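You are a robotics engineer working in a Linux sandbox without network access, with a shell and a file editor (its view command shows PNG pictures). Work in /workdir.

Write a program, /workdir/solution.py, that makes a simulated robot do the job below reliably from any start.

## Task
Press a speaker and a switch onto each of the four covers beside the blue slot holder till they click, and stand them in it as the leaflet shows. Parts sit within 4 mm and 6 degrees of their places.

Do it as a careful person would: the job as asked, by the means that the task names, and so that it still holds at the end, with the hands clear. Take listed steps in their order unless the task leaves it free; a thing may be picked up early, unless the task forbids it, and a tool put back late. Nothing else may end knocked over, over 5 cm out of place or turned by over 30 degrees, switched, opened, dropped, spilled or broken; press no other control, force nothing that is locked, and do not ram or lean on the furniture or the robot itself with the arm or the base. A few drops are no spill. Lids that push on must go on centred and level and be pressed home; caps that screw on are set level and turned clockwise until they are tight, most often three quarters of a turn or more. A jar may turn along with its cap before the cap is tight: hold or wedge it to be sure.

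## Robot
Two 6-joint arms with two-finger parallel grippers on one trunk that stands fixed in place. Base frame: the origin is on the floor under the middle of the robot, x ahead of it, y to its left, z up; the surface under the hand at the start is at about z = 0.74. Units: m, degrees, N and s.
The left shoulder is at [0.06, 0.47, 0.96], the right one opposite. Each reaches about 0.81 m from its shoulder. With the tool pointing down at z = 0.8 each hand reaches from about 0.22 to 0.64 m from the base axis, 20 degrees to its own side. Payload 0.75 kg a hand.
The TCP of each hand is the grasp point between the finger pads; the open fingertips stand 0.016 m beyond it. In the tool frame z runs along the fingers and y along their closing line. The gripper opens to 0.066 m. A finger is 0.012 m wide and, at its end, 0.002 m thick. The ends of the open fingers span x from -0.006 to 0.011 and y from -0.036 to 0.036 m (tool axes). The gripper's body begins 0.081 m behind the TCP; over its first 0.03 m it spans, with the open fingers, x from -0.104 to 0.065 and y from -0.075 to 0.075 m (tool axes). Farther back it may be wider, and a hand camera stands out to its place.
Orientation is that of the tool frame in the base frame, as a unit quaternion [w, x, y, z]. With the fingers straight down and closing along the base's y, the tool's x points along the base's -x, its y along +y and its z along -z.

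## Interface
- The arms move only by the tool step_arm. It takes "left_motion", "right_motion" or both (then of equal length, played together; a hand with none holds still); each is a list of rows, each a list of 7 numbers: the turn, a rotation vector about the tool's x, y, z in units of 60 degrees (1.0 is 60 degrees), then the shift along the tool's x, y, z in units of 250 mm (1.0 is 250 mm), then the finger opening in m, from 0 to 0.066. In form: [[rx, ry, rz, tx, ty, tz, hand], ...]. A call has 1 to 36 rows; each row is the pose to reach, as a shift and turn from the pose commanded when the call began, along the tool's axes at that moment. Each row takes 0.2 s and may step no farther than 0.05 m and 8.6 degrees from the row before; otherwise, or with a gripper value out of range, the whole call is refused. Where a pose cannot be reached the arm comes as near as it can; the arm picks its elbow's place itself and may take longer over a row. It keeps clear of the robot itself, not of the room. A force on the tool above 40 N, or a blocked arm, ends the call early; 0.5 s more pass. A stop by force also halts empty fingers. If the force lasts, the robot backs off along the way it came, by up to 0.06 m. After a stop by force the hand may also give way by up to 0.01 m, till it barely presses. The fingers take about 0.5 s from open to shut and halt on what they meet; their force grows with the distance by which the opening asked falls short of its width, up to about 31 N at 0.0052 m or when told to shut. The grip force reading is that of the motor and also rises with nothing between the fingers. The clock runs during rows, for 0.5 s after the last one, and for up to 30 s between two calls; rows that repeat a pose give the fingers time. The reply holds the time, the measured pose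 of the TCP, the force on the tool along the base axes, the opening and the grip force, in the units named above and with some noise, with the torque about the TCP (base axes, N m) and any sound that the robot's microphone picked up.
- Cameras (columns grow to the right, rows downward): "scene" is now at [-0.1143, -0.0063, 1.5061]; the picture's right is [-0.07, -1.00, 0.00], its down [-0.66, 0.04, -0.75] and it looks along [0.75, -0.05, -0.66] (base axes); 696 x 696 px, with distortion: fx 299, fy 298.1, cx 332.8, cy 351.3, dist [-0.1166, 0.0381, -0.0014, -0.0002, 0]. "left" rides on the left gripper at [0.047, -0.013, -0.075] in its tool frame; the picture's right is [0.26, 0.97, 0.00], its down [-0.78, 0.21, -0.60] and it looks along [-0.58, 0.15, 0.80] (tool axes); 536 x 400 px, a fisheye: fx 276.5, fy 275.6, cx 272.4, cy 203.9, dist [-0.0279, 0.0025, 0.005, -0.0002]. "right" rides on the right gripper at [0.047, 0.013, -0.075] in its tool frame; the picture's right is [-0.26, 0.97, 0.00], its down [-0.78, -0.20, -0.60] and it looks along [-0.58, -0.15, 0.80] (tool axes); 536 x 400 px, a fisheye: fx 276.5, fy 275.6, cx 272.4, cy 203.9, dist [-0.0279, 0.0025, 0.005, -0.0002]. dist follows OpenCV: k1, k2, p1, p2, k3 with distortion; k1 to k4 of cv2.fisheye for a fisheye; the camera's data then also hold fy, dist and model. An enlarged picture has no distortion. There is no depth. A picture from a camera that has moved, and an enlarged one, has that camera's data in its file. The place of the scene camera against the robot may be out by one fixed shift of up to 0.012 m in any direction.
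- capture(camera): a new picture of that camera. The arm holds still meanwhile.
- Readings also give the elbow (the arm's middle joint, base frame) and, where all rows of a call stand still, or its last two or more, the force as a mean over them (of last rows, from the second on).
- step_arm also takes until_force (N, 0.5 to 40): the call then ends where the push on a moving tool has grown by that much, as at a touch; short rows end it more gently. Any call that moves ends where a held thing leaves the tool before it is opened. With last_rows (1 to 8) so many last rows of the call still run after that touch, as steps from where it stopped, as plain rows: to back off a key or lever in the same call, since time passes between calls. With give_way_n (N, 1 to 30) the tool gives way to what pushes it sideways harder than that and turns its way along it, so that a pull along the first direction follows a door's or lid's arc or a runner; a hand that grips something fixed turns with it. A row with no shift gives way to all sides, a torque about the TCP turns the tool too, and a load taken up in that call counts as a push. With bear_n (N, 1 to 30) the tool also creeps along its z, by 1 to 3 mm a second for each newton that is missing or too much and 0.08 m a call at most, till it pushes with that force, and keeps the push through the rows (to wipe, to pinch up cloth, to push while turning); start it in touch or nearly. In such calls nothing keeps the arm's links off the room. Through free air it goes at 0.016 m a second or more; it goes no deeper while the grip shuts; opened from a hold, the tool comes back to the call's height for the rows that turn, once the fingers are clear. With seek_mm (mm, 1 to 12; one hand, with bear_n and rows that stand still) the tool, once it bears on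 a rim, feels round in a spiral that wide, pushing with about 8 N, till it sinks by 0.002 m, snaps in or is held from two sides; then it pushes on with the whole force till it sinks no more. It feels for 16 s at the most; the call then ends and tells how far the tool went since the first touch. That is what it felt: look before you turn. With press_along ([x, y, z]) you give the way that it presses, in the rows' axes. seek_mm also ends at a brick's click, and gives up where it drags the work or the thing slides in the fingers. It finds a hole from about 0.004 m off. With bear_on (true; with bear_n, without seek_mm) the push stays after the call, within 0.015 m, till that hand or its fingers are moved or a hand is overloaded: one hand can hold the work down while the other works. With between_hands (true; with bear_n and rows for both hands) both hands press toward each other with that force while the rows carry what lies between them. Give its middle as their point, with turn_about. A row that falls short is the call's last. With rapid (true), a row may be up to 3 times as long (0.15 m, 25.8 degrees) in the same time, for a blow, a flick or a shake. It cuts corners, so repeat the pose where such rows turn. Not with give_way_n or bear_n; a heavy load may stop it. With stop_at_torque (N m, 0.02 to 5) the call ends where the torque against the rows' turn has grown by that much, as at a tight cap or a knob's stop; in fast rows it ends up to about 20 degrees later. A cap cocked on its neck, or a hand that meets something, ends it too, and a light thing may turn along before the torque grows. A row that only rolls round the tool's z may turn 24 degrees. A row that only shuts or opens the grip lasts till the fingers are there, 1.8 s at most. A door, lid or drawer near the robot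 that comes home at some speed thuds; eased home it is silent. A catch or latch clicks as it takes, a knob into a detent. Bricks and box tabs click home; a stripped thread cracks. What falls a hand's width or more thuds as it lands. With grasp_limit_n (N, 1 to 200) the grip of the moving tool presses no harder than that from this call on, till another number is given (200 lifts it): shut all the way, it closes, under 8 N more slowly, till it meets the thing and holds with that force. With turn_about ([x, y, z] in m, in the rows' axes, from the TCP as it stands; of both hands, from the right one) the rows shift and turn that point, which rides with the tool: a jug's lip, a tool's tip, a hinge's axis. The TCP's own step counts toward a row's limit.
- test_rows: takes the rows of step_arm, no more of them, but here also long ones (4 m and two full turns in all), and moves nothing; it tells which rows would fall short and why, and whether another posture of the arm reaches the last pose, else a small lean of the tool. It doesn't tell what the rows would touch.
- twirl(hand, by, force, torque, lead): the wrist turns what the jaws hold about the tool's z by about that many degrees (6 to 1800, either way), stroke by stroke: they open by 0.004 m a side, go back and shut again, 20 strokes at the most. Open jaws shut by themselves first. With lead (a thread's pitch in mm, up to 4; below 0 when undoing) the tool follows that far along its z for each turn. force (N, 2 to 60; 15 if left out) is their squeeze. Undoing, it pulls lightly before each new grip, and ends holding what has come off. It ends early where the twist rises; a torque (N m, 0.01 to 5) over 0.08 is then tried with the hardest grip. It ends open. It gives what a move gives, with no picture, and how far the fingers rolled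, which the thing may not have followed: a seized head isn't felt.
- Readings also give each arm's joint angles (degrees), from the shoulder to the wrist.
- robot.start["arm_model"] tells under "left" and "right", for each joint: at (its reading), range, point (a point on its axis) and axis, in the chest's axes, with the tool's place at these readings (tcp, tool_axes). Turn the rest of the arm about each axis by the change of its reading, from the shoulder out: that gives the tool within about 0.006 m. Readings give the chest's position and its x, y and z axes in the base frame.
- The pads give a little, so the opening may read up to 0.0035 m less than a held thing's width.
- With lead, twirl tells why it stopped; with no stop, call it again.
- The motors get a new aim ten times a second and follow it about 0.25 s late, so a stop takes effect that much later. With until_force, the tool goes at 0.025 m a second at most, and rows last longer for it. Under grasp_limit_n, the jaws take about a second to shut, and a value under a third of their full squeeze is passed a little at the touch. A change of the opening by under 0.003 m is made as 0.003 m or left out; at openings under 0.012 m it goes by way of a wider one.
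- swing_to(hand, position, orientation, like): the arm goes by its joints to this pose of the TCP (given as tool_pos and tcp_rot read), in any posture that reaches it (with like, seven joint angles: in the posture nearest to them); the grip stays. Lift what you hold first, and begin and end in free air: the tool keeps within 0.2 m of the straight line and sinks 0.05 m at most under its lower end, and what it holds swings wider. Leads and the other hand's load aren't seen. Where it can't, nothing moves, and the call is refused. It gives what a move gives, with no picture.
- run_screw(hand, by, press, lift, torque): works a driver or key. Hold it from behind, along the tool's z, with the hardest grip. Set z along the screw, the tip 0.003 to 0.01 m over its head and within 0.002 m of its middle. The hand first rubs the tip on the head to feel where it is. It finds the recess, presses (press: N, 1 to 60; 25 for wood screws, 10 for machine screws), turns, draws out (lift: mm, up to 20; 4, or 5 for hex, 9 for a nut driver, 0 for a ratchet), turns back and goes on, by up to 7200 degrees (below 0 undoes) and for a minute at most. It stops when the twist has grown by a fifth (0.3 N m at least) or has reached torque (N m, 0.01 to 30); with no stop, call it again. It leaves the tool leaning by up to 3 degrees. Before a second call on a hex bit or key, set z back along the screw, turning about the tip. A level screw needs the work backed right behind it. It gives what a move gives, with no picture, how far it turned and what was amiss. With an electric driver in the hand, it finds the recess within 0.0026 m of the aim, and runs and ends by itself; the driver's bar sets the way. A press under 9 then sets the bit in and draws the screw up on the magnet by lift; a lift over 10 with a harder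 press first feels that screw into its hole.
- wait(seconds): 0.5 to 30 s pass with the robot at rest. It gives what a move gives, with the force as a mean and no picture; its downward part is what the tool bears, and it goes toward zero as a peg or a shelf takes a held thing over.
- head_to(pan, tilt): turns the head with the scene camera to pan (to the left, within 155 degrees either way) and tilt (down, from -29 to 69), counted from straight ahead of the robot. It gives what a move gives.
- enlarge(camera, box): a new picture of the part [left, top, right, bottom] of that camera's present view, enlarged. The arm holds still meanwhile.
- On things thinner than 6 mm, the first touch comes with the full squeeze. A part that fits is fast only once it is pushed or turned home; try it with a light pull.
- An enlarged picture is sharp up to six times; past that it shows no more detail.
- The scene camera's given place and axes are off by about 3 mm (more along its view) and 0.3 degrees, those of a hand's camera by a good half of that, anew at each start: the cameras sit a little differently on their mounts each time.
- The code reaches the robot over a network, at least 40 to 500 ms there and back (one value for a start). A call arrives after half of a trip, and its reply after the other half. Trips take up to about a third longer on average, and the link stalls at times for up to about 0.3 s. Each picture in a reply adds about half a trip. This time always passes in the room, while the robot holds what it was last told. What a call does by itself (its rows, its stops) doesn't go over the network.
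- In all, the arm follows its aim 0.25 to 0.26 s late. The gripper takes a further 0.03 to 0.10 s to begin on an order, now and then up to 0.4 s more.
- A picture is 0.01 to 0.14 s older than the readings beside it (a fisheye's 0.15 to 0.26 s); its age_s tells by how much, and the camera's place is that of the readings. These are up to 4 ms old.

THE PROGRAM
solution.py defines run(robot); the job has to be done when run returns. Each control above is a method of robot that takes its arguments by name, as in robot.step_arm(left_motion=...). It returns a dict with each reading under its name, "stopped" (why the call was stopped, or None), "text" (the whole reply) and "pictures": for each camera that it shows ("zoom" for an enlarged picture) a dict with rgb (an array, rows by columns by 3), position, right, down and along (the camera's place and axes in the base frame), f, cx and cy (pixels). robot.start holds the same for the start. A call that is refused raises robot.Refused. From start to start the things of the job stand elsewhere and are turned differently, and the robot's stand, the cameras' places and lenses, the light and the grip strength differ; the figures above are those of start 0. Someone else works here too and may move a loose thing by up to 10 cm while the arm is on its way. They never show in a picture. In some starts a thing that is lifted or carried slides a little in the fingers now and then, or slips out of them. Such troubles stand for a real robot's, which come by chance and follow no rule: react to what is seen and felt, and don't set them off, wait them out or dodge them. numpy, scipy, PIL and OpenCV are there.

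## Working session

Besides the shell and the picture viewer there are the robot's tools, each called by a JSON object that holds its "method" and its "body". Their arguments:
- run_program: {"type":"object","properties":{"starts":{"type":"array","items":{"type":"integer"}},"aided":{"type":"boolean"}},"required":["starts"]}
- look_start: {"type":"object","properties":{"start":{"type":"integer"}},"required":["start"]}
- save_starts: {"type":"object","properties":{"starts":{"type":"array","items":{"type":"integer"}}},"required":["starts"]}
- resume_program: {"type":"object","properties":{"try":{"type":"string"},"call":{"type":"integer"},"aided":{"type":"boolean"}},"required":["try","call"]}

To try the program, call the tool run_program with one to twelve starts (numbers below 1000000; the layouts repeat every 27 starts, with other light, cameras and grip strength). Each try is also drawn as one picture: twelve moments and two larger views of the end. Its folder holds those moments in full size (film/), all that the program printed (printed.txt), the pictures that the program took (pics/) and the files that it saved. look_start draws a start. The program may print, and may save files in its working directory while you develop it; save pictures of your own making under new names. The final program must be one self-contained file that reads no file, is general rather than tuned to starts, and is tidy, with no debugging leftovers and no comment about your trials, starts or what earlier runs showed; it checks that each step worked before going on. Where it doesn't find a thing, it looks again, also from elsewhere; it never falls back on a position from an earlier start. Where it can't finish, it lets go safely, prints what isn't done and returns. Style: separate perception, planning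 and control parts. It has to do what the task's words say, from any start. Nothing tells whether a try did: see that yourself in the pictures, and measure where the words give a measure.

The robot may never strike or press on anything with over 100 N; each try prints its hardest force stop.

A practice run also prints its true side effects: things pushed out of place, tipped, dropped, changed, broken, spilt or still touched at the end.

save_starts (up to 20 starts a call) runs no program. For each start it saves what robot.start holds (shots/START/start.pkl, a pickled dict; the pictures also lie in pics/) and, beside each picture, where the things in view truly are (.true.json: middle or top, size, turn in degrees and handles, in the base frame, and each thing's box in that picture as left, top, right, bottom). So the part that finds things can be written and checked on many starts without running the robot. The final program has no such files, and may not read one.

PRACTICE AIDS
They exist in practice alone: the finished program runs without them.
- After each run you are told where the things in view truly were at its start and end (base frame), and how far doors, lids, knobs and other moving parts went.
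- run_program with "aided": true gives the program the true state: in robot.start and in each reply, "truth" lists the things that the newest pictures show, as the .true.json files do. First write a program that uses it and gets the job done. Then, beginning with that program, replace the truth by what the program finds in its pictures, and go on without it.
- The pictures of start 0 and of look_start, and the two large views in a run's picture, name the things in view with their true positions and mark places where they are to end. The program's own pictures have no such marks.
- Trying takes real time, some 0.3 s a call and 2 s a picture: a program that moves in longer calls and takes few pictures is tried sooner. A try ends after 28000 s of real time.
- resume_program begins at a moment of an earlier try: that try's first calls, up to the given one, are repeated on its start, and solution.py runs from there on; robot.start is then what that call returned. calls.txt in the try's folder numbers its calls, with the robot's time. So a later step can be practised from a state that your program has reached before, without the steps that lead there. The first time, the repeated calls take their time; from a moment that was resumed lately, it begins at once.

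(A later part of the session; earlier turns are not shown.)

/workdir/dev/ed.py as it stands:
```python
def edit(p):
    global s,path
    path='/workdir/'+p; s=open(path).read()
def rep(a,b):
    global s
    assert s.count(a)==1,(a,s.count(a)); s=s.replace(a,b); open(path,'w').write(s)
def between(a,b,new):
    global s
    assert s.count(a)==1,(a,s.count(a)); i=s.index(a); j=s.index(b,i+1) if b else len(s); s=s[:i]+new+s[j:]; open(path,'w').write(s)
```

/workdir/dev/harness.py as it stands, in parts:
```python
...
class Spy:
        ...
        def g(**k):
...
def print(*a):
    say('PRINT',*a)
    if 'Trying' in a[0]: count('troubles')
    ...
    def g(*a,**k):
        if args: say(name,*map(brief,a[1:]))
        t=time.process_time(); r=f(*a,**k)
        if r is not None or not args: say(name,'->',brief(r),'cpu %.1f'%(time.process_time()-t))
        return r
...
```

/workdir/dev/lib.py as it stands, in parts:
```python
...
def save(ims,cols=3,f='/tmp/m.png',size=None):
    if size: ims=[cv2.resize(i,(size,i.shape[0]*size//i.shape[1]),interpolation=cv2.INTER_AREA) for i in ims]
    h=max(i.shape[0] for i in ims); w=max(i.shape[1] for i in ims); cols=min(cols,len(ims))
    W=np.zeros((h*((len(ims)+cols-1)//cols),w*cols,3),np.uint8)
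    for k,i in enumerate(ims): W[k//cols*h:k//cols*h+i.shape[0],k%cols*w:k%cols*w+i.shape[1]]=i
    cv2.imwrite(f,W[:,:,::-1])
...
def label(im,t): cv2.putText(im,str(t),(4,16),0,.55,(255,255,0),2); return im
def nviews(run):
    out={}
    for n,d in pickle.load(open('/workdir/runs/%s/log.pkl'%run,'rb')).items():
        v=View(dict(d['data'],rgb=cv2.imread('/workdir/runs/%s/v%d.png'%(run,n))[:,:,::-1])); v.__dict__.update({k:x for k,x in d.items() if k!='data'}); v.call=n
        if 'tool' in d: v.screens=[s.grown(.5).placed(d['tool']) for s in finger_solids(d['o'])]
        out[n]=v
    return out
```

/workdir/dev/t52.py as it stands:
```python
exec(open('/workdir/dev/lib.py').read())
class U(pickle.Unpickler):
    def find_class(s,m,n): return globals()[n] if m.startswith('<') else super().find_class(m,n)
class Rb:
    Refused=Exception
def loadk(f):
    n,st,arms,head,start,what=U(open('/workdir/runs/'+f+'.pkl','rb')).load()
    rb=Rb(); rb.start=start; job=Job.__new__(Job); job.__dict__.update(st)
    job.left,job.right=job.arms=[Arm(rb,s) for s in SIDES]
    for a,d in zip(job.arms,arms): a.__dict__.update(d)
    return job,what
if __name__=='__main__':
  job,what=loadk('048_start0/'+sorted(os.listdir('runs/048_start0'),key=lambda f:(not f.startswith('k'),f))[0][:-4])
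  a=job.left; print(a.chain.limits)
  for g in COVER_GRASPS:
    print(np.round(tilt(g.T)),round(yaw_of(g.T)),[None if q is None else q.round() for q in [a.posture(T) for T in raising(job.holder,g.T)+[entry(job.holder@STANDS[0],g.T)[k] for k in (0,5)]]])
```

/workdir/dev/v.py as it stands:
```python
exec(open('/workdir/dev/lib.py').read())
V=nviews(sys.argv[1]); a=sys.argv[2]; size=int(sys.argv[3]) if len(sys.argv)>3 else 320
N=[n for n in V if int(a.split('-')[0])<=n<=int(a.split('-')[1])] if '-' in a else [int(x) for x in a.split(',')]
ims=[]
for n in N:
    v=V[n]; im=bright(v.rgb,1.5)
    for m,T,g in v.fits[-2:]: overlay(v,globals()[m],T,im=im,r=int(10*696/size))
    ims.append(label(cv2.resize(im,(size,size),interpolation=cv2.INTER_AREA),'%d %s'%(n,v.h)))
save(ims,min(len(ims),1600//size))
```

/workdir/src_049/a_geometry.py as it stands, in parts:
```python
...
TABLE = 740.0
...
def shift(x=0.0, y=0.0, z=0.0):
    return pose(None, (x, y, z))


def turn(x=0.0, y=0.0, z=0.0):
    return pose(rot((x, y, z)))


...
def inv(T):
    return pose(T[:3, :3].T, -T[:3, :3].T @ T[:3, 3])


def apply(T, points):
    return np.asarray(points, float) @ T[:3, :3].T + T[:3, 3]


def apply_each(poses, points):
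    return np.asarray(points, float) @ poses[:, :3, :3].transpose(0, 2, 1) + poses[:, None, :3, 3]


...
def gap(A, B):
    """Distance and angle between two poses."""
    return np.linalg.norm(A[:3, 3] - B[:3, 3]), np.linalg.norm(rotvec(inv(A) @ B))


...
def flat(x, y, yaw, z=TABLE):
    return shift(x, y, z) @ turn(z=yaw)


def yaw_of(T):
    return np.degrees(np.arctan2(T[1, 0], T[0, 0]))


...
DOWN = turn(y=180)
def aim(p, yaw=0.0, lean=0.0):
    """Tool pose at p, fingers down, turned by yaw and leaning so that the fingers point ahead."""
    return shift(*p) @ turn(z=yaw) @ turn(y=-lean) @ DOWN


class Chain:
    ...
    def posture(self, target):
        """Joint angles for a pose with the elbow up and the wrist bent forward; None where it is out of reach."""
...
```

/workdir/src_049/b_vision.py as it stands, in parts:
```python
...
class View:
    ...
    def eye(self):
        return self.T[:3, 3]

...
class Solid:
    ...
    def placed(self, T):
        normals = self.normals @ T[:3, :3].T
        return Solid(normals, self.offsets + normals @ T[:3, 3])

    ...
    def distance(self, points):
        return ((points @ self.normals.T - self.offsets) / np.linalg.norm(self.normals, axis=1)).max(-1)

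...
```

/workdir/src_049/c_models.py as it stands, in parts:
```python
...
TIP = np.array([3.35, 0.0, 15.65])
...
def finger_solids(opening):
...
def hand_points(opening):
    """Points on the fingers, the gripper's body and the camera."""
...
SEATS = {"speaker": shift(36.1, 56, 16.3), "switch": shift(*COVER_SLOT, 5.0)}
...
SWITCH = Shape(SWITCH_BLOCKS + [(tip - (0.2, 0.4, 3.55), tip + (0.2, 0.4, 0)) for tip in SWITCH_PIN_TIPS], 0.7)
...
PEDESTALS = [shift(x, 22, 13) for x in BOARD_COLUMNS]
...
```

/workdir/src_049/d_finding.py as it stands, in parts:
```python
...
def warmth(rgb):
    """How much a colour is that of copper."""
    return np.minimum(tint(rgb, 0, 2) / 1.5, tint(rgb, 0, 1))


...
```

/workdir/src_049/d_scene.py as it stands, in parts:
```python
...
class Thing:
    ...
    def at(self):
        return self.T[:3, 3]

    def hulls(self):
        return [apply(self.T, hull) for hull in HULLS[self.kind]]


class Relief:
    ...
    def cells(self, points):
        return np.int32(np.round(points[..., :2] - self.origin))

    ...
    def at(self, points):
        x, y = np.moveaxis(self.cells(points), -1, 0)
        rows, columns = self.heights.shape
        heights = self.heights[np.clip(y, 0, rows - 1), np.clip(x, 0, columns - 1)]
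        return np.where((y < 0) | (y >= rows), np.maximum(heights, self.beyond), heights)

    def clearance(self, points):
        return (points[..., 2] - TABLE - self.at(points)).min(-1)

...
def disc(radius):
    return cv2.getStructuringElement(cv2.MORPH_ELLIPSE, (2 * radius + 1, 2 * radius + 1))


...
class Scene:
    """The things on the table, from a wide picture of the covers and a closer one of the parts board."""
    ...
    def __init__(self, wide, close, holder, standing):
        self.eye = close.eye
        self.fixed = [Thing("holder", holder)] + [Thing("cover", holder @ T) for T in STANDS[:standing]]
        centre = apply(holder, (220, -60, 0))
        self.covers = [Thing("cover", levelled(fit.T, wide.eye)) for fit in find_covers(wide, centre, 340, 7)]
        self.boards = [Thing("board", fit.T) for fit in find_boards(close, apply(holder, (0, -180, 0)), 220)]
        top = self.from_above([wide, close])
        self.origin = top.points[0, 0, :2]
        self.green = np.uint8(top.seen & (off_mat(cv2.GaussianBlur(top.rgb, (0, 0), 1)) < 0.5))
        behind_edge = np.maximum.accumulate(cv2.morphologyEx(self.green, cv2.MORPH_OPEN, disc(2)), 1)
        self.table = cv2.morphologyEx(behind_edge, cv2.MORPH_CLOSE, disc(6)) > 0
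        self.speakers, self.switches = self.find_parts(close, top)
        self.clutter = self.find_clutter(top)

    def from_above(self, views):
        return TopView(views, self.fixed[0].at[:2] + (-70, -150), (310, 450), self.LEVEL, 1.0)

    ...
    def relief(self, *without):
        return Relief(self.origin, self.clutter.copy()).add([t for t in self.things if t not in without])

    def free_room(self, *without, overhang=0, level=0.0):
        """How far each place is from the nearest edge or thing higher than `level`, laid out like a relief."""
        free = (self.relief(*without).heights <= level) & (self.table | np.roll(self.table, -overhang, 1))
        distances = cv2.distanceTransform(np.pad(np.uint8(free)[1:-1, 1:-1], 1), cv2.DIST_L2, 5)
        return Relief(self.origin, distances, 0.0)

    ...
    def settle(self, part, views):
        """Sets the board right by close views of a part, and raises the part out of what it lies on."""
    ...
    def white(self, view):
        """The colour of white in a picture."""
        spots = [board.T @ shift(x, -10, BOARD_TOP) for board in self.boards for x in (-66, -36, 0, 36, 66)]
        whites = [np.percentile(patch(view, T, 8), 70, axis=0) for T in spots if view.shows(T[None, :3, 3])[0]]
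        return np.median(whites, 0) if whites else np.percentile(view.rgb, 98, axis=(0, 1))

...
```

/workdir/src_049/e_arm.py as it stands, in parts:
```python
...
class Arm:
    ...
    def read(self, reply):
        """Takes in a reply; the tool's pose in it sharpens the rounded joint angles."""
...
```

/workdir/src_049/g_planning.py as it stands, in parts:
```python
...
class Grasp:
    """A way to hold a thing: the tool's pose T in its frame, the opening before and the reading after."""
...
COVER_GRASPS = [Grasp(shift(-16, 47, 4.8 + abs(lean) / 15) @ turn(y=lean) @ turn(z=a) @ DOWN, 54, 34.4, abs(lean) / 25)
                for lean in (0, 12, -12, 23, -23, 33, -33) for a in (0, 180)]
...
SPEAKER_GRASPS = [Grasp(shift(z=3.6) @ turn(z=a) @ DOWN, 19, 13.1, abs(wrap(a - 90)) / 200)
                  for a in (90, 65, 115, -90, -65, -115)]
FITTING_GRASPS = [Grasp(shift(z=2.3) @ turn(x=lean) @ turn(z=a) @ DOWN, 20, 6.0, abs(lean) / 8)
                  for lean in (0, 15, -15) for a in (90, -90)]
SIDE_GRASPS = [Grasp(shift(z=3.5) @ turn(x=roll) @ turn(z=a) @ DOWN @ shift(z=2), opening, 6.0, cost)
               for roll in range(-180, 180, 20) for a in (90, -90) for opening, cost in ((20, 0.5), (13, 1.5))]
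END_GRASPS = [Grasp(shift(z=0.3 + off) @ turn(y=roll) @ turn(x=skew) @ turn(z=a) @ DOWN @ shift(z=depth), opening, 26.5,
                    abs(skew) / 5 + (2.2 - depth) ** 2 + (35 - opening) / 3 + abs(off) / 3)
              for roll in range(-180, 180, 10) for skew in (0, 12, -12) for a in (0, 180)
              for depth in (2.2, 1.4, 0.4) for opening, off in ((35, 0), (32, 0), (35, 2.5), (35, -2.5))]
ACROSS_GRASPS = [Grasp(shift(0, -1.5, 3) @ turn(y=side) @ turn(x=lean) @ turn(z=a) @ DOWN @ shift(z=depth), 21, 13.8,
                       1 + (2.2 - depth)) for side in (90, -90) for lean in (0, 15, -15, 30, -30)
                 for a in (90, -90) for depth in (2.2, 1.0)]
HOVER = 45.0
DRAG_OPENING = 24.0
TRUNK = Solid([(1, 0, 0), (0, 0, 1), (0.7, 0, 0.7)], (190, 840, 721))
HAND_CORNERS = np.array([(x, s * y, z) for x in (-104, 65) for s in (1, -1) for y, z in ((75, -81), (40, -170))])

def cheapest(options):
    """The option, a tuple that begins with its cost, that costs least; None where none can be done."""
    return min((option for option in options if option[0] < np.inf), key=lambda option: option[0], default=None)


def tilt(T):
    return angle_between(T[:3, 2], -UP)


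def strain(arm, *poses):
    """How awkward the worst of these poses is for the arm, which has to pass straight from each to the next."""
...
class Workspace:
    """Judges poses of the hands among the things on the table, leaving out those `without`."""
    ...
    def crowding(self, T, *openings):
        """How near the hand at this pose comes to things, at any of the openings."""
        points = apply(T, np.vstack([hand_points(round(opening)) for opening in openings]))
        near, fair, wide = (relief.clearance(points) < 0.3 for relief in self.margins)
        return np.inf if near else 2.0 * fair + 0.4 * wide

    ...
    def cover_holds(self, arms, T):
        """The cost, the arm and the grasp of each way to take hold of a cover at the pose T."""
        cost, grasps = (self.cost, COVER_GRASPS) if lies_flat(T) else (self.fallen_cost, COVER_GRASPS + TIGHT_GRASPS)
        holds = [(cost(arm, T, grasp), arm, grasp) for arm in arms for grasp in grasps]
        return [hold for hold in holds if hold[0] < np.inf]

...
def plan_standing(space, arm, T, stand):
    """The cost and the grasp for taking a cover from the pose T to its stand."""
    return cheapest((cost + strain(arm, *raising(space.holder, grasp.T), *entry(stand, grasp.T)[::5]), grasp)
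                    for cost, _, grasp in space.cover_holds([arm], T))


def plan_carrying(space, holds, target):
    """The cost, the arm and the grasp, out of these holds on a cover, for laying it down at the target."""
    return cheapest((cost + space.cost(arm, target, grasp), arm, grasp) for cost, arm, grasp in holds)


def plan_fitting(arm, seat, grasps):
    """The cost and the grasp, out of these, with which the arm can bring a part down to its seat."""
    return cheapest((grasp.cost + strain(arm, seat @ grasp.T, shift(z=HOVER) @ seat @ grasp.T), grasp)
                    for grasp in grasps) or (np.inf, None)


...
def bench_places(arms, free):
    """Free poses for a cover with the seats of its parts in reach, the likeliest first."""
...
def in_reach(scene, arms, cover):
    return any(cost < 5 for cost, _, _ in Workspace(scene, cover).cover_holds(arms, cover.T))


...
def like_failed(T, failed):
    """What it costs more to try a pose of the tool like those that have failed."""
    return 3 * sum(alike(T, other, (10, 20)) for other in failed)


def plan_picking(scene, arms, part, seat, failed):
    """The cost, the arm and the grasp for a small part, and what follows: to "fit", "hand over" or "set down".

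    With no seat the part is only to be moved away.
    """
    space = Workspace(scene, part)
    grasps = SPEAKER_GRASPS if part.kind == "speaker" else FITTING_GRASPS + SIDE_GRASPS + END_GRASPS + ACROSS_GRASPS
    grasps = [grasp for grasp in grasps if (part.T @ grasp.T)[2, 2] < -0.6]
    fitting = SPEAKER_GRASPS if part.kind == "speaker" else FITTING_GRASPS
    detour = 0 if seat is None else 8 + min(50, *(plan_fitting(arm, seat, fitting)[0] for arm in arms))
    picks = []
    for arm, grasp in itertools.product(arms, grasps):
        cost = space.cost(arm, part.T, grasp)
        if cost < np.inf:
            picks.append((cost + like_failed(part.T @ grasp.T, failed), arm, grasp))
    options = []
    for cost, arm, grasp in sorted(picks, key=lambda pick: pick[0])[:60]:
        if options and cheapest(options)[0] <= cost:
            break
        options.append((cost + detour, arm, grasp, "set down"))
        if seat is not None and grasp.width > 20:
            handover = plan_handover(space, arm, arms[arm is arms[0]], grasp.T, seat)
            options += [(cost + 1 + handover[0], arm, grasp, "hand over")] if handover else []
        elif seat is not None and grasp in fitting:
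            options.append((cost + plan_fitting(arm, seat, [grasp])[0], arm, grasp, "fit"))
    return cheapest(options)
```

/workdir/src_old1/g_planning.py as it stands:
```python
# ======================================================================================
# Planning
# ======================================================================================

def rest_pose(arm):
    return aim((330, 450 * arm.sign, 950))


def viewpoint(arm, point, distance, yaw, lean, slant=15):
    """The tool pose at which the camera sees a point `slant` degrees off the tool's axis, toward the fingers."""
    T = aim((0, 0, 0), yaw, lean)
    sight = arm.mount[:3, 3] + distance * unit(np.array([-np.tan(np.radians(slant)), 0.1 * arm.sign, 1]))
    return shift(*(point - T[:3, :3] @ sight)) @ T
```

```bash
cd /workdir && cat > dev/t54.py <<'EOF'
_s=open('/workdir/dev/t52.py').read().split("if __name__")[0]; exec(_s)
ks=sorted(int(f[1:-4]) for f in os.listdir('runs/049_start9') if f.startswith('k')); print(ks)
job,what=loadk('049_start9/k%d'%ks[1]); sc=job.scene; arms=job.arms; stand=job.next_stand
print(job.holder[:3,3],[c.at for c in sc.covers])
near=[c for c in sc.covers if in_reach(sc,arms,c)]; print('near',[c.at for c in near])
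loose=sc.switches+sc.speakers
for name,ign in (('plain',[]),('loose',loose),('all',loose+sc.covers)):
  for c in near:
    sp=Workspace(sc,c,*ign); P=bench_places(arms,sc.free_room(c,*ign,overhang=16)); holds=sp.cover_holds(arms,c.T)
    print(name,c.at,len(P),len(holds))
    for r,T in P[:8]:
        st=plan_standing(sp,arms[0],T,stand); ca=plan_carrying(sp,holds,T)
        print('   %.1f'%r,T[:2,3],round(yaw_of(T)),'carry',ca and round(ca[0],1),'stand',st and round(st[0],1),'spk %.1f'%plan_fitting(arms[0], T @ SEATS["speaker"], SPEAKER_GRASPS[::3])[0],'sw',[round(plan_fitting(a, T @ SEATS["switch"], FITTING_GRASPS)[0],1) for a in arms],[None if (q:=arms[0].posture(T@g.T)) is None else q.round().tolist() for g in COVER_GRASPS[:10:2]])
EOF
python3 dev/t54.py | cut -c1-250; python3 dev/v.py 049_start15 452,453 700
```

```text
[39, 47, 57, 67, 77, 87, 97, 107, 117, 127, 133, 137, 141, 145, 149, 153, 157, 161, 165]
[554.13  59.6  740.  ] [array([ 412.88, -111.36,  740.  ]), array([ 407.44, -265.88,  740.  ]), array([ 580.72, -183.13,  740.37]), array([ 604.19, -343.31,  740.  ])]
near [array([ 412.88, -111.36,  740.  ]), array([ 407.44, -265.88,  740.  ]), array([ 604.19, -343.31,  740.  ])]
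plain [ 412.88 -111.36  740.  ] 4 10
   10.1 [360. -90.] 80 carry 0.4 stand None spk 0.8 sw [np.float64(2.9), np.float64(0.1)] [None, [62.0, 62.0, 46.0, 10.0, 64.0, 141.0], None, [60.0, 56.0, 62.0, 22.0, 47.0, 130.0], None]
   11.7 [365. -95.] 70 carry 0.4 stand None spk 0.9 sw [np.float64(3.2), np.float64(0.1)] [None, [61.0, 64.0, 43.0, 12.0, 67.0, 130.0], None, [58.0, 58.0, 57.0, 25.0, 53.0, 118.0], None]
   11.8 [350. -95.] 90 carry 0.4 stand None spk 1.1 sw [np.float64(3.0), np.float64(0.1)] [None, [64.0, 64.0, 43.0, 8.0, 64.0, 154.0], None, [62.0, 56.0, 62.0, 17.0, 44.0, 146.0], None]
   15.6 [385. -95.] 80 carry 0.4 stand None spk 2.6 sw [np.float64(4.6), np.float64(0.1)] [None, None, None, [58.0, 59.0, 54.0, 22.0, 52.0, 130.0], None]
plain [ 407.44 -265.88  740.  ] 0 14
plain [ 604.19 -343.31  740.  ] 0 14
loose [ 412.88 -111.36  740.  ] 4 10
   10.1 [360. -90.] 80 carry 0.4 stand None spk 0.8 sw [np.float64(2.9), np.float64(0.1)] [None, [62.0, 62.0, 46.0, 10.0, 64.0, 141.0], None, [60.0, 56.0, 62.0, 22.0, 47.0, 130.0], None]
   11.7 [365. -95.] 70 carry 0.4 stand None spk 0.9 sw [np.float64(3.2), np.float64(0.1)] [None, [61.0, 64.0, 43.0, 12.0, 67.0, 130.0], None, [58.0, 58.0, 57.0, 25.0, 53.0, 118.0], None]
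   11.8 [350. -95.] 90 carry 0.4 stand None spk 1.1 sw [np.float64(3.0), np.float64(0.1)] [None, [64.0, 64.0, 43.0, 8.0, 64.0, 154.0], None, [62.0, 56.0, 62.0, 17.0, 44.0, 146.0], None]
   15.6 [385. -95.] 80 carry 0.4 stand None spk 2.6 sw [np.float64(4.6), np.float64(0.1)] [None, None, None, [58.0, 59.0, 54.0, 22.0, 52.0, 130.0], None]
loose [ 407.44 -265.88  740.  ] 0 14
loose [ 604.19 -343.31  740.  ] 0 14
all [ 412.88 -111.36  740.  ] 4 10
   10.1 [360. -90.] 80 carry 0.4 stand None spk 0.8 sw [np.float64(2.9), np.float64(0.1)] [None, [62.0, 62.0, 46.0, 10.0, 64.0, 141.0], None, [60.0, 56.0, 62.0, 22.0, 47.0, 130.0], None]
   11.7 [365. -95.] 70 carry 0.4 stand None spk 0.9 sw [np.float64(3.2), np.float64(0.1)] [None, [61.0, 64.0, 43.0, 12.0, 67.0, 130.0], None, [58.0, 58.0, 57.0, 25.0, 53.0, 118.0], None]
   11.8 [350. -95.] 90 carry 0.4 stand None spk 1.1 sw [np.float64(3.0), np.float64(0.1)] [None, [64.0, 64.0, 43.0, 8.0, 64.0, 154.0], None, [62.0, 56.0, 62.0, 17.0, 44.0, 146.0], None]
   15.6 [385. -95.] 80 carry 0.4 stand None spk 2.6 sw [np.float64(4.6), np.float64(0.1)] [None, None, None, [58.0, 59.0, 54.0, 22.0, 52.0, 130.0], None]
all [ 407.44 -265.88  740.  ] 4 14
   10.1 [360. -90.] 80 carry 0.3 stand None spk 0.8 sw [np.float64(2.9), np.float64(0.1)] [None, [62.0, 62.0, 46.0, 10.0, 64.0, 141.0], None, [60.0, 56.0, 62.0, 22.0, 47.0, 130.0], None]
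   11.7 [365. -95.] 70 carry 0.3 stand None spk 0.9 sw [np.float64(3.2), np.float64(0.1)] [None, [61.0, 64.0, 43.0, 12.0, 67.0, 130.0], None, [58.0, 58.0, 57.0, 25.0, 53.0, 118.0], None]
   11.8 [350. -95.] 90 carry 0.3 stand None spk 1.1 sw [np.float64(3.0), np.float64(0.1)] [None, [64.0, 64.0, 43.0, 8.0, 64.0, 154.0], None, [62.0, 56.0, 62.0, 17.0, 44.0, 146.0], None]
   15.6 [385. -95.] 80 carry 0.3 stand None spk 2.6 sw [np.float64(4.6), np.float64(0.1)] [None, None, None, [58.0, 59.0, 54.0, 22.0, 52.0, 130.0], None]
all [ 604.19 -343.31  740.  ] 4 14
   10.1 [360. -90.] 80 carry 0.2 stand None spk 0.8 sw [np.float64(2.9), np.float64(0.1)] [None, [62.0, 62.0, 46.0, 10.0, 64.0, 141.0], None, [60.0, 56.0, 62.0, 22.0, 47.0, 130.0], None]
   11.7 [365. -95.] 70 carry 0.2 stand None spk 0.9 sw [np.float64(3.2), np.float64(0.1)] [None, [61.0, 64.0, 43.0, 12.0, 67.0, 130.0], None, [58.0, 58.0, 57.0, 25.0, 53.0, 118.0], None]
   11.8 [350. -95.] 90 carry 0.2 stand None spk 1.1 sw [np.float64(3.0), np.float64(0.1)] [None, [64.0, 64.0, 43.0, 8.0, 64.0, 154.0], None, [62.0, 56.0, 62.0, 17.0, 44.0, 146.0], None]
   15.6 [385. -95.] 80 carry 0.2 stand None spk 2.6 sw [np.float64(4.6), np.float64(0.1)] [None, None, None, [58.0, 59.0, 54.0, 22.0, 52.0, 130.0], None]
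```

View /tmp/m.png

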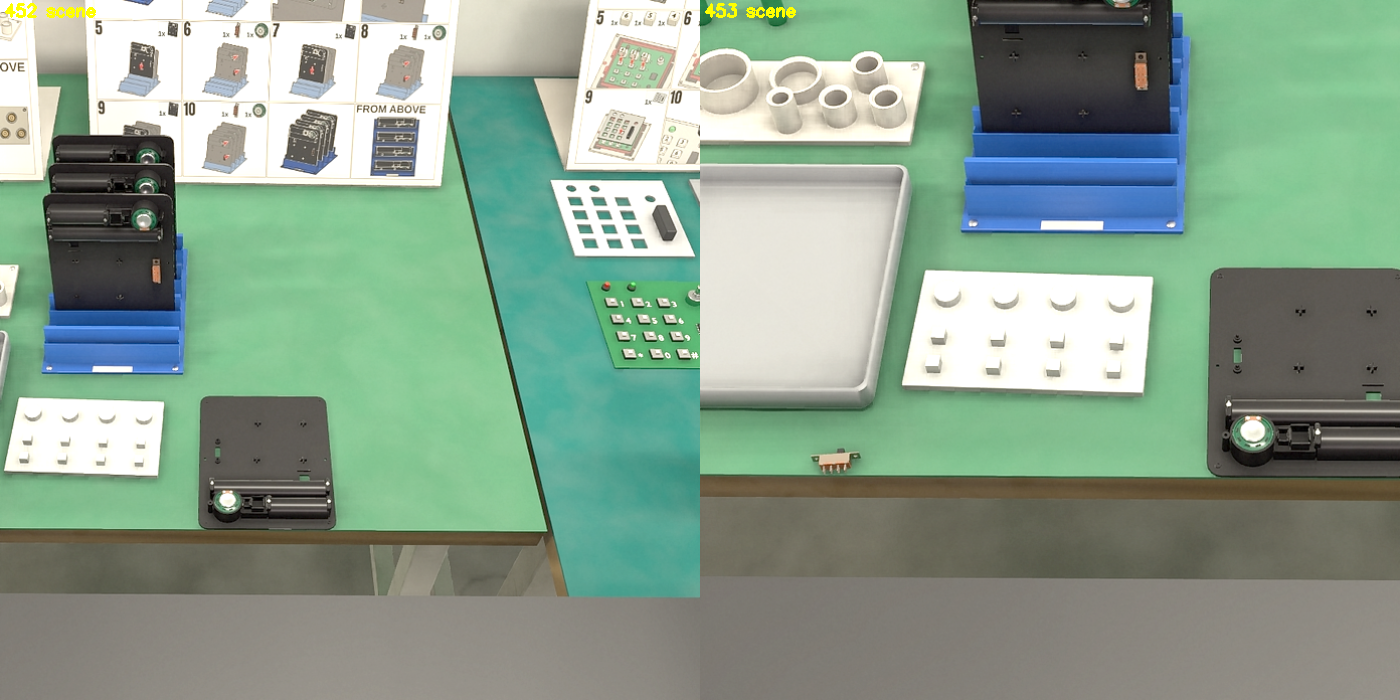

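```bash
cd /workdir && cat > dev/t55.py <<'EOF'
_s=open('/workdir/dev/t52.py').read().split("if __name__")[0]; exec(_s)
job,what=loadk('049_start15/k453'); V=nviews('049_start15')
sc=Scene(V[452],V[453],job.holder,3); top=sc.from_above([V[452],V[453]])
rgb = cv2.GaussianBlur(top.rgb, (0, 0), 1) * np.float32(200 / sc.white(V[453]))
cop=(warmth(rgb+25)>0.02)
x,y=(np.array([292,233])-sc.origin).astype(int); S=np.s_[y-50:y+50,x-50:x+50]
f=lambda m: cv2.resize(np.uint8(m[S]),(400,400),interpolation=cv2.INTER_NEAREST)
save([f(top.rgb),f(np.dstack([sc.table*255,cop*255,sc.green*255]))],2)
EOF
python3 dev/t55.py; grep -a SURVEY runs/049_start15/log.txt | sed 's/.*switches//' | head -8;  python3 dev/v.py 049_start8 485,487 400 >/dev/null; cp /tmp/m.png /tmp/m2.png; python3 dev/t55.py; python3 -c "
import cv2,numpy as np
a=cv2.imread('/tmp/m.png');b=cv2.imread('/tmp/m2.png');cv2.imwrite('/tmp/m.png',np.hstack([a,b[:400,:800]]))"
```

```text
 [329. -15. 745.] [367.  74. 751.] [300. 163. 745.]
 [330. -14. 745.] [367.  74. 751.] [301. 164. 745.]
 [302.  48. 745.] [367.  74. 751.] [301. 164. 745.]
 [302.  47. 745.] [301. 164. 745.]
 [301. 164. 745.]
```

View /tmp/m.png

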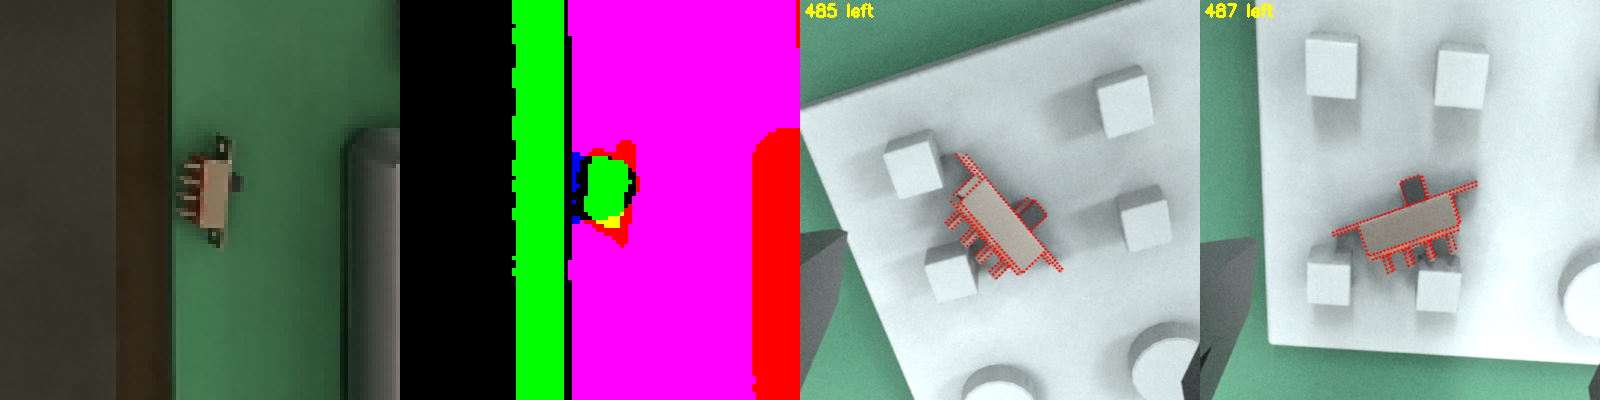

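```bash
cd /workdir && cat > dev/t56.py <<'EOF'
_s=open('/workdir/dev/t52.py').read().split("if __name__")[0]; exec(_s)
job,what=loadk('049_start8/k483'); V=nviews('049_start8'); sc=job.scene
part=sc.switches[0]; part.kind='switch'; part.T=V[485].fits[-1][1]; sc.settle(part,[V[485],V[487]])
print(inv(sc.boards[0].T)@part.T)
sp=Workspace(sc,part); raw=sc.relief(part); out=[]
for name,G in (('fit',FITTING_GRASPS),('side',SIDE_GRASPS),('end',END_GRASPS),('across',ACROSS_GRASPS)):
  for g in G:
    tool=part.T@g.T
    if tilt(tool)>50: continue
    pts=apply(tool,np.vstack([hand_points(round(o)) for o in (g.opening,g.width+2)]))
    out.append((round(float(sp.margins[0].clearance(pts)),1),round(float(raw.clearance(pts)),1),name,round(tilt(tool)),g.opening,round(g.cost,1),round(strain(job.left,tool),1),apply(g.T,TIP).round(1)))
for o in sorted(out,key=lambda o:-o[0])[:14]: print(o)
EOF
python3 dev/t56.py
```

```text
[[ -0.28   0.4    0.87  40.69]
 [ -0.13  -0.92   0.38 -17.36]
 [  0.95  -0.     0.31   9.24]
 [  0.     0.     0.     1.  ]]
(-1.4, -1.1, 'end', 14, 35, 6.5, np.float64(0.3), array([-0.4,  0.1,  2.7]))
(-1.4, -1.1, 'end', 14, 35, 6.5, np.float64(0.1), array([-0.4,  0.1,  2.7]))
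(-1.5, -1.5, 'end', 21, 35, 6.5, np.float64(0.2), array([-0.4,  0.1,  2.8]))
(-1.5, -1.5, 'end', 21, 35, 6.5, np.float64(0.1), array([-0.4,  0.1,  2.8]))
(-1.6, -1.6, 'end', 12, 35, 6.5, np.float64(0.3), array([-0.4,  0.1,  2.7]))
(-1.6, -1.6, 'end', 12, 35, 6.5, np.float64(0.1), array([-0.4,  0.1,  2.7]))
(-1.9, -1.6, 'end', 14, 35, 5.6, np.float64(0.3), array([-0.4,  0.1,  0.2]))
(-1.9, -1.5, 'end', 14, 32, 6.6, np.float64(0.3), array([-0.4,  0.1,  0.2]))
(-1.9, -1.6, 'end', 14, 35, 5.6, np.float64(0.1), array([-0.4,  0.1,  0.2]))
(-1.9, -1.5, 'end', 14, 32, 6.6, np.float64(0.1), array([-0.4,  0.1,  0.2]))
(-2.0, -2.0, 'end', 21, 32, 6.6, np.float64(0.2), array([-0.4,  0.1,  0.3]))
(-2.0, -2.0, 'end', 21, 32, 6.6, np.float64(0.1), array([-0.4,  0.1,  0.3]))
(-2.0, -2.0, 'end', 30, 35, 6.5, np.float64(0.2), array([-0.4,  0.1,  2.9]))
(-2.0, -2.0, 'end', 30, 35, 6.5, np.float64(0.2), array([-0.4,  0.1,  2.9]))
```

```bash
cd /workdir && cat > dev/t57.py <<'EOF'
_s=open('/workdir/dev/t52.py').read().split("if __name__")[0]; exec(_s)
job,what=loadk('049_start8/k483'); sc=job.scene; part=sc.switches[0]; part.kind='switch'
sc.covers=[]; B=sc.boards[0].T
sc.speakers=[Thing('speaker',B@P) for P in PEDESTALS]
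sp=Workspace(sc,part); raw=sc.relief(part)
def side(x,lean): return turn(y=x)@turn(x=lean)
EAR=[Grasp(shift(0,y,0.3)@turn(y=s)@turn(x=lean)@turn(z=a)@DOWN@shift(z=d),12,0.6) for y in (14.6,-14.6) for s in (90,-90) for lean in (0,15,-15) for a in (90,) for d in (2.2,0.5)]
KNOB=[Grasp(shift(0,-2.6,-5.8)@turn(y=s)@turn(z=a)@DOWN@shift(z=d),12,3.0) for s in (90,-90,110,-110,70,-70) for a in (0,) for d in (1.5,)]
BODY=[Grasp(shift(0,0,6.8)@turn(y=s)@turn(z=a)@DOWN@shift(z=d),24,16.4) for s in (90,-90,110,-110,70,-70) for a in (0,) for d in (2.2,1)]
CORNER=[Grasp(shift(0,y,5.1)@turn(y=s)@turn(x=lean)@turn(z=a)@DOWN@shift(z=d),17,9.5) for y in (9.5,-10.3,5.5) for s in (90,-90) for lean in (0,15,-15) for a in (90,) for d in (2.2,1.0)]
fam=dict(old=FITTING_GRASPS+SIDE_GRASPS+END_GRASPS+ACROSS_GRASPS,ear=EAR,knob=KNOB,body=BODY,corner=CORNER)
def feasible(T,G):
    for g in G:
        tool=T@g.T
        if tool[2,2]<-0.7 and sp.crowding(tool,g.opening,g.width+2)<np.inf: return True
    return False
if __name__=='__main__':
  rng=np.random.default_rng(1); dense=np.vstack([SWITCH.points]); res=[]
  while len(res)<250:
    roll=rng.choice([90,-90])+rng.choice([0,0,rng.uniform(-25,25)]); pitch=rng.choice([0,0,rng.uniform(-25,25)])
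    T=B@shift(rng.uniform(-70,70),rng.uniform(-42,20),0)@turn(z=rng.uniform(0,360))@turn(x=pitch)@turn(y=roll)
    T=shift(z=-raw.clearance(apply(T,dense)))@T
    low=apply(T,dense)[:,2].min()-TABLE
    if low>7: continue
    res.append([feasible(T,G) for G in fam.values()])
  R=np.array(res); bad=R[~R[:,0]]; print(len(bad),'of',len(R),dict(zip(fam,bad.sum(0))),'any',bad.any(1).sum(),'ear|knob',(bad[:,1]|bad[:,2]).sum(),'body|corner',(bad[:,3]|bad[:,4]).sum(),'knob|corner',(bad[:,2]|bad[:,4]).sum(),'ear|corner',(bad[:,1]|bad[:,4]).sum(), 'knob|corner|body',(bad[:,2]|bad[:,4]|bad[:,3]).sum())
  V=nviews('049_start8'); part.T=V[485].fits[-1][1]; T=shift(z=1.9)@part.T; print({k:feasible(T,G) for k,G in fam.items()})
EOF
time python3 dev/t57.py
```

```text
74 of 250 {'old': np.int64(0), 'ear': np.int64(20), 'knob': np.int64(21), 'body': np.int64(11), 'corner': np.int64(21)} any 48 ear|knob 33 body|corner 28 knob|corner 39 ear|corner 33 knob|corner|body 44
{'old': False, 'ear': True, 'knob': False, 'body': False, 'corner': False}
real	0m15.962s
user	0m15.677s
sys	0m0.292s
```

```bash
cd /workdir && python3 - <<'EOF'
exec(open('/workdir/dev/ed.py').read())
edit('src/d_scene.py')
rep("cv2.morphologyEx(behind_edge, cv2.MORPH_CLOSE, disc(6)) > 0","cv2.morphologyEx(behind_edge, cv2.MORPH_CLOSE, np.ones((201, 1), np.uint8)) > 0")
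edit('src/g_planning.py')
rep('''def plan_picking(scene, arms, part, seat, failed):''','''def part_grasps(kind, T):
    """The grasps from above on a small part at the pose T."""
    grasps = SPEAKER_GRASPS if kind == "speaker" else FITTING_GRASPS + SIDE_GRASPS + END_GRASPS + ACROSS_GRASPS
    return [grasp for grasp in grasps if T[2, :3] @ grasp.T[:3, 2] < -0.6]


def plan_picking(scene, arms, part, seat, failed):''')
rep('''    grasps = SPEAKER_GRASPS if part.kind == "speaker" else FITTING_GRASPS + SIDE_GRASPS + END_GRASPS + ACROSS_GRASPS
    grasps = [grasp for grasp in grasps if (part.T @ grasp.T)[2, 2] < -0.6]
    fitting =''','''    fitting =''')
rep("for arm, grasp in itertools.product(arms, grasps):\n        cost = space.cost(arm, part.T, grasp)","for arm, grasp in itertools.product(arms, part_grasps(part.kind, part.T)):\n        cost = space.cost(arm, part.T, grasp)")
s+='''

def pushed(frame, off, length):
    """How a small thing at the origin of the frame moves when it is pushed along x, `off` mm beside its middle."""
    share = length / (SLIDING_RADIUS ** 2 + off ** 2)
    return frame @ shift(x=share * SLIDING_RADIUS ** 2) @ turn(z=-np.degrees(share * off)) @ inv(frame)


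def plan_nudge(scene, arms, part, failed):
    """For a small part that leaves no room for the fingers: the cost, the arm, where it puts its shut fingertips
    (as a grasp) and their stroke."""
    def outcome(frame, off, length):
        caught = [np.mean(ground.clearance(apply(pushed(frame, off, share * length), hull)[:, None]) < -1)
                  for share in (0.5, 1)]
        T = pushed(frame, off, length) @ part.T
        holds = [space.crowding(T @ grasp.T, grasp.opening) + grasp.cost for grasp in part_grasps(part.kind, T)[::3]]
        return 60 * sum(caught) + min([10, *holds]) + 99 * (scene.free_room(level=999).at(T[:3, 3]) < 12)

    space, whole, ground, options = Workspace(scene, part), Workspace(scene), scene.relief(part), []
    hull = np.vstack([np.linspace(corners, corners[::-1], 7).reshape(-1, 3) for corners in part.hulls()])
    for heading, off, length in itertools.product(range(0, 360, 20), (0, 10, -10), (8, 16)):
        frame, strokes = flat(*hull.mean(0)[:2], heading, hull[:, 2].min() + 2.5), []
        for yaw in (90, 180, 270):
            tips = [frame @ aim((-back, off, 0), yaw) for back in range(0, 26)]
            free = next((k for k, T in enumerate(tips) if whole.crowding(T @ shift(*-TIP), 0) < np.inf), 0)
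            grasp, by = Grasp(inv(part.T) @ tips[min(free + 1, 25)], 0, 0), (length + 2) * frame[:3, 0]
            poses = [shift(*share * by) @ part.T @ grasp.T for share in (0, 0.5, 1)]
            cost = sum(space.crowding(T, 0) for T in poses) / 2 + like_failed(poses[0], failed) if free else np.inf
            strokes += [(cost + strain(arm, *poses[::2]), arm, grasp, by) for arm in arms if cost < np.inf]
        if stroke := cheapest(strokes):
            options.append((stroke[0] + outcome(frame, off, length), *stroke[1:]))
    return cheapest(options)
'''
rep("DRAG_OPENING = 24.0\n","DRAG_OPENING = 24.0\nSLIDING_RADIUS = 7.0\n")
EOF
cat > dev/t58.py <<'EOF'
_s=open('/workdir/dev/t57.py').read().split("if __name__=='__main__':\n  rng")[0]; exec(_s)
V=nviews('049_start8'); part.T=shift(z=1.9)@V[485].fits[-1][1]
def draw(p):
    r=sc.relief(); im=np.uint8(np.clip(r.heights*10,0,255)); c=r.cells(part.at); im=cv2.resize(im[c[1]-40:c[1]+40,c[0]-40:c[0]+40],None,fx=4,fy=4,interpolation=0); im=np.dstack([im]*3)
    px=lambda P:(P[...,:2]-r.origin-c+40.5)*4
    for h in part.hulls(): cv2.polylines(im,[cv2.convexHull(np.int32(px(h)))],True,(255,0,0))
    if p:
        for s,col in ((0,(0,255,0)),(1,(255,255,0))):
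            P=apply(shift(*s*p[3])@part.T@p[2].T,hand_points(0)[:40]); cv2.polylines(im,[cv2.convexHull(np.int32(px(P)))],True,col)
    return label(im,p and '%.1f'%p[0])
t=time.time(); p=plan_nudge(sc,job.arms,part,[]); print(time.time()-t); ims=[draw(p)]
rng=np.random.default_rng(1); dense=SWITCH.points
while len(ims)<10:
    roll=rng.choice([90,-90])
    T=B@shift(rng.uniform(-70,70),rng.uniform(-42,20),0)@turn(z=rng.uniform(0,360))@turn(y=roll)
    T=shift(z=-raw.clearance(apply(T,dense)))@T
    if apply(T,dense)[:,2].min()-TABLE>7 or feasible(T,fam['old']): continue
    part.T=T; ims.append(draw(plan_nudge(sc,job.arms,part,[])))
save(ims,5)
EOF
time python3 dev/t58.py
```

```text
2.55021333694458
real	0m26.804s
user	0m26.001s
sys	0m0.371s
```

View /tmp/m.png

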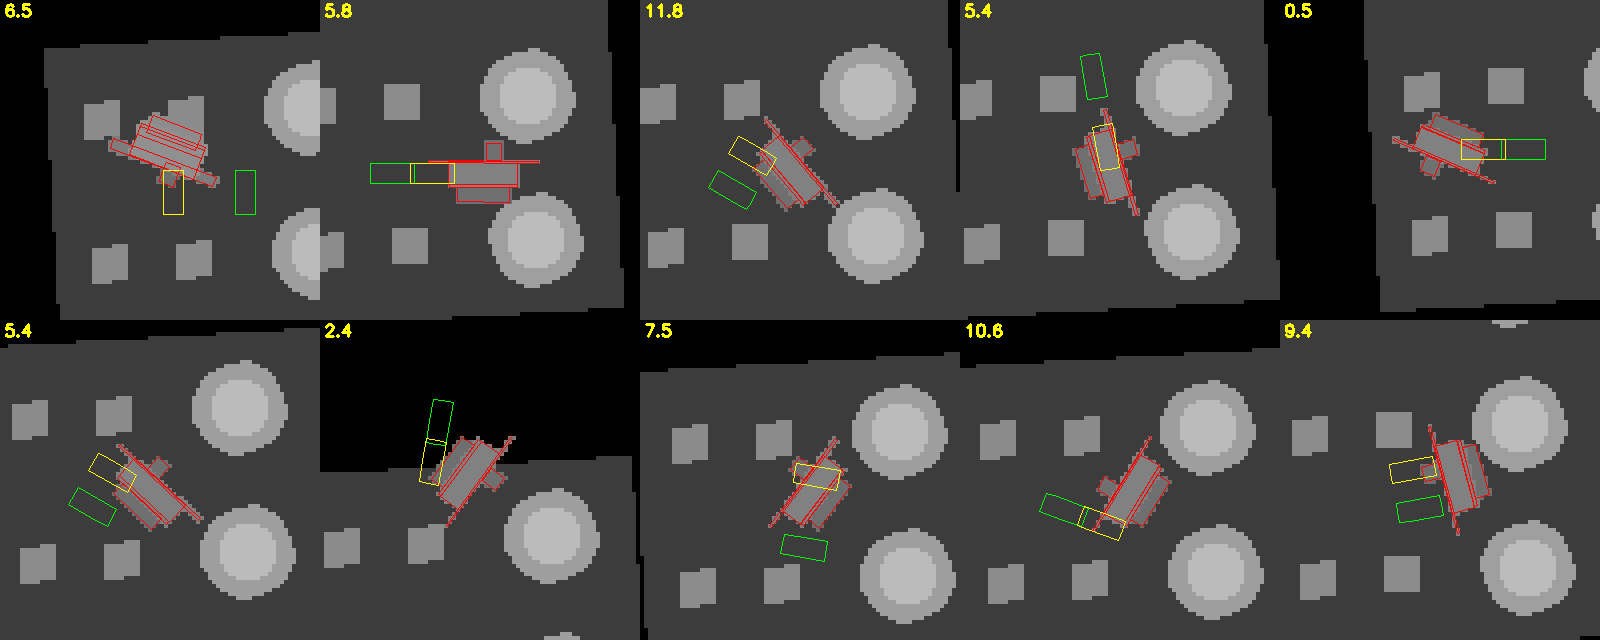

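```bash
cd /workdir && python3 - <<'EOF'
exec(open('/workdir/dev/ed.py').read())
edit('src/g_planning.py')
rep("SLIDING_RADIUS = 7.0\n","SLIDES = np.array([flat(x, y, 5 * yaw, 0) for x, y, yaw in itertools.product((0, -1, 1, -2, 2), repeat=3)])\n")
between('def pushed(',None,'''def nudged(ground, part, tool, by):
    """Where a small part slides as the shut fingers move on from the pose `tool`, and how badly it jams."""
    points = np.vstack([np.linspace(hull, np.roll(hull, 3, 0), 5).reshape(-1, 3) for hull in part.hulls()])
    centre, effort = shift(*points.mean(0)), np.array([np.hypot(*gap(np.eye(4), T) * np.array([1, 0.12])) for T in SLIDES])
    T, fingers = centre, [solid.placed(tool) for solid in finger_solids(0)]
    for share in np.linspace(0, 1, 11):
        slid = apply_each(T @ SLIDES, apply(inv(centre), points))
        inside = np.max([-solid.distance(slid - share * by).min(1) for solid in fingers], 0)
        jam = 4 * np.maximum(0, inside + 0.5) + (ground.clearance(slid[..., None, :]) < -1).sum(1)
        best = np.argmin(jam + effort / 2)
        T = T @ SLIDES[best]
    return T @ inv(centre) @ part.T, jam[best]


def plan_nudge(scene, arms, part, failed):
    """For a small part that leaves no room for the fingers: the cost, the arm, where it puts its shut fingertips
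    (as a grasp) and their stroke."""
    space, whole, ground, options = Workspace(scene, part), Workspace(scene), scene.relief(part), []
    hull, table = np.vstack(part.hulls()), scene.free_room(level=np.inf)
    for heading, off, length in itertools.product(range(0, 360, 20), (0, 9, -9), (8, 16)):
        frame, strokes = flat(*hull.mean(0)[:2], heading, hull[:, 2].min() + 2.5), []
        for yaw in (90, 180, 270):
            tips = [frame @ aim((-back, off, 0), yaw) for back in range(27)]
            free = next((k for k in range(26) if whole.crowding(tips[k] @ shift(*-TIP), 0) < np.inf), 0)
            grasp, by = Grasp(inv(part.T) @ tips[free + 1], 0, 0), (length + 2) * frame[:3, 0]
            poses = [shift(*share * by) @ part.T @ grasp.T for share in (0, 0.5, 1)]
            cost = sum(space.crowding(T, 0) for T in poses) / 2 + like_failed(poses[0], failed) if free else np.inf
            strokes += [(cost + strain(arm, *poses[::2]), arm, grasp, by) for arm in arms if cost < np.inf]
        if stroke := cheapest(strokes):
            T, jam = nudged(ground, part, part.T @ stroke[2].T, stroke[3])
            holds = [grasp.cost + space.crowding(T @ grasp.T, grasp.opening) for grasp in part_grasps(part.kind, T)[::3]]
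            options.append((stroke[0] + jam + min([12, *holds]) + max(0, 15 - table.at(T[:3, 3])), *stroke[1:]))
    return cheapest(options)
''')
edit('dev/t58.py')
rep("    if p:\n","""    if p:
        T,j=nudged(sc.relief(part),part,part.T@p[2].T,p[3])
        for h in Thing('switch',T).hulls(): cv2.polylines(im,[cv2.convexHull(np.int32(px(h)))],True,(0,255,255))
""")
EOF
time python3 dev/t58.py
```

```text
4.081685781478882
real	0m41.001s
user	0m40.394s
sys	0m0.356s
```

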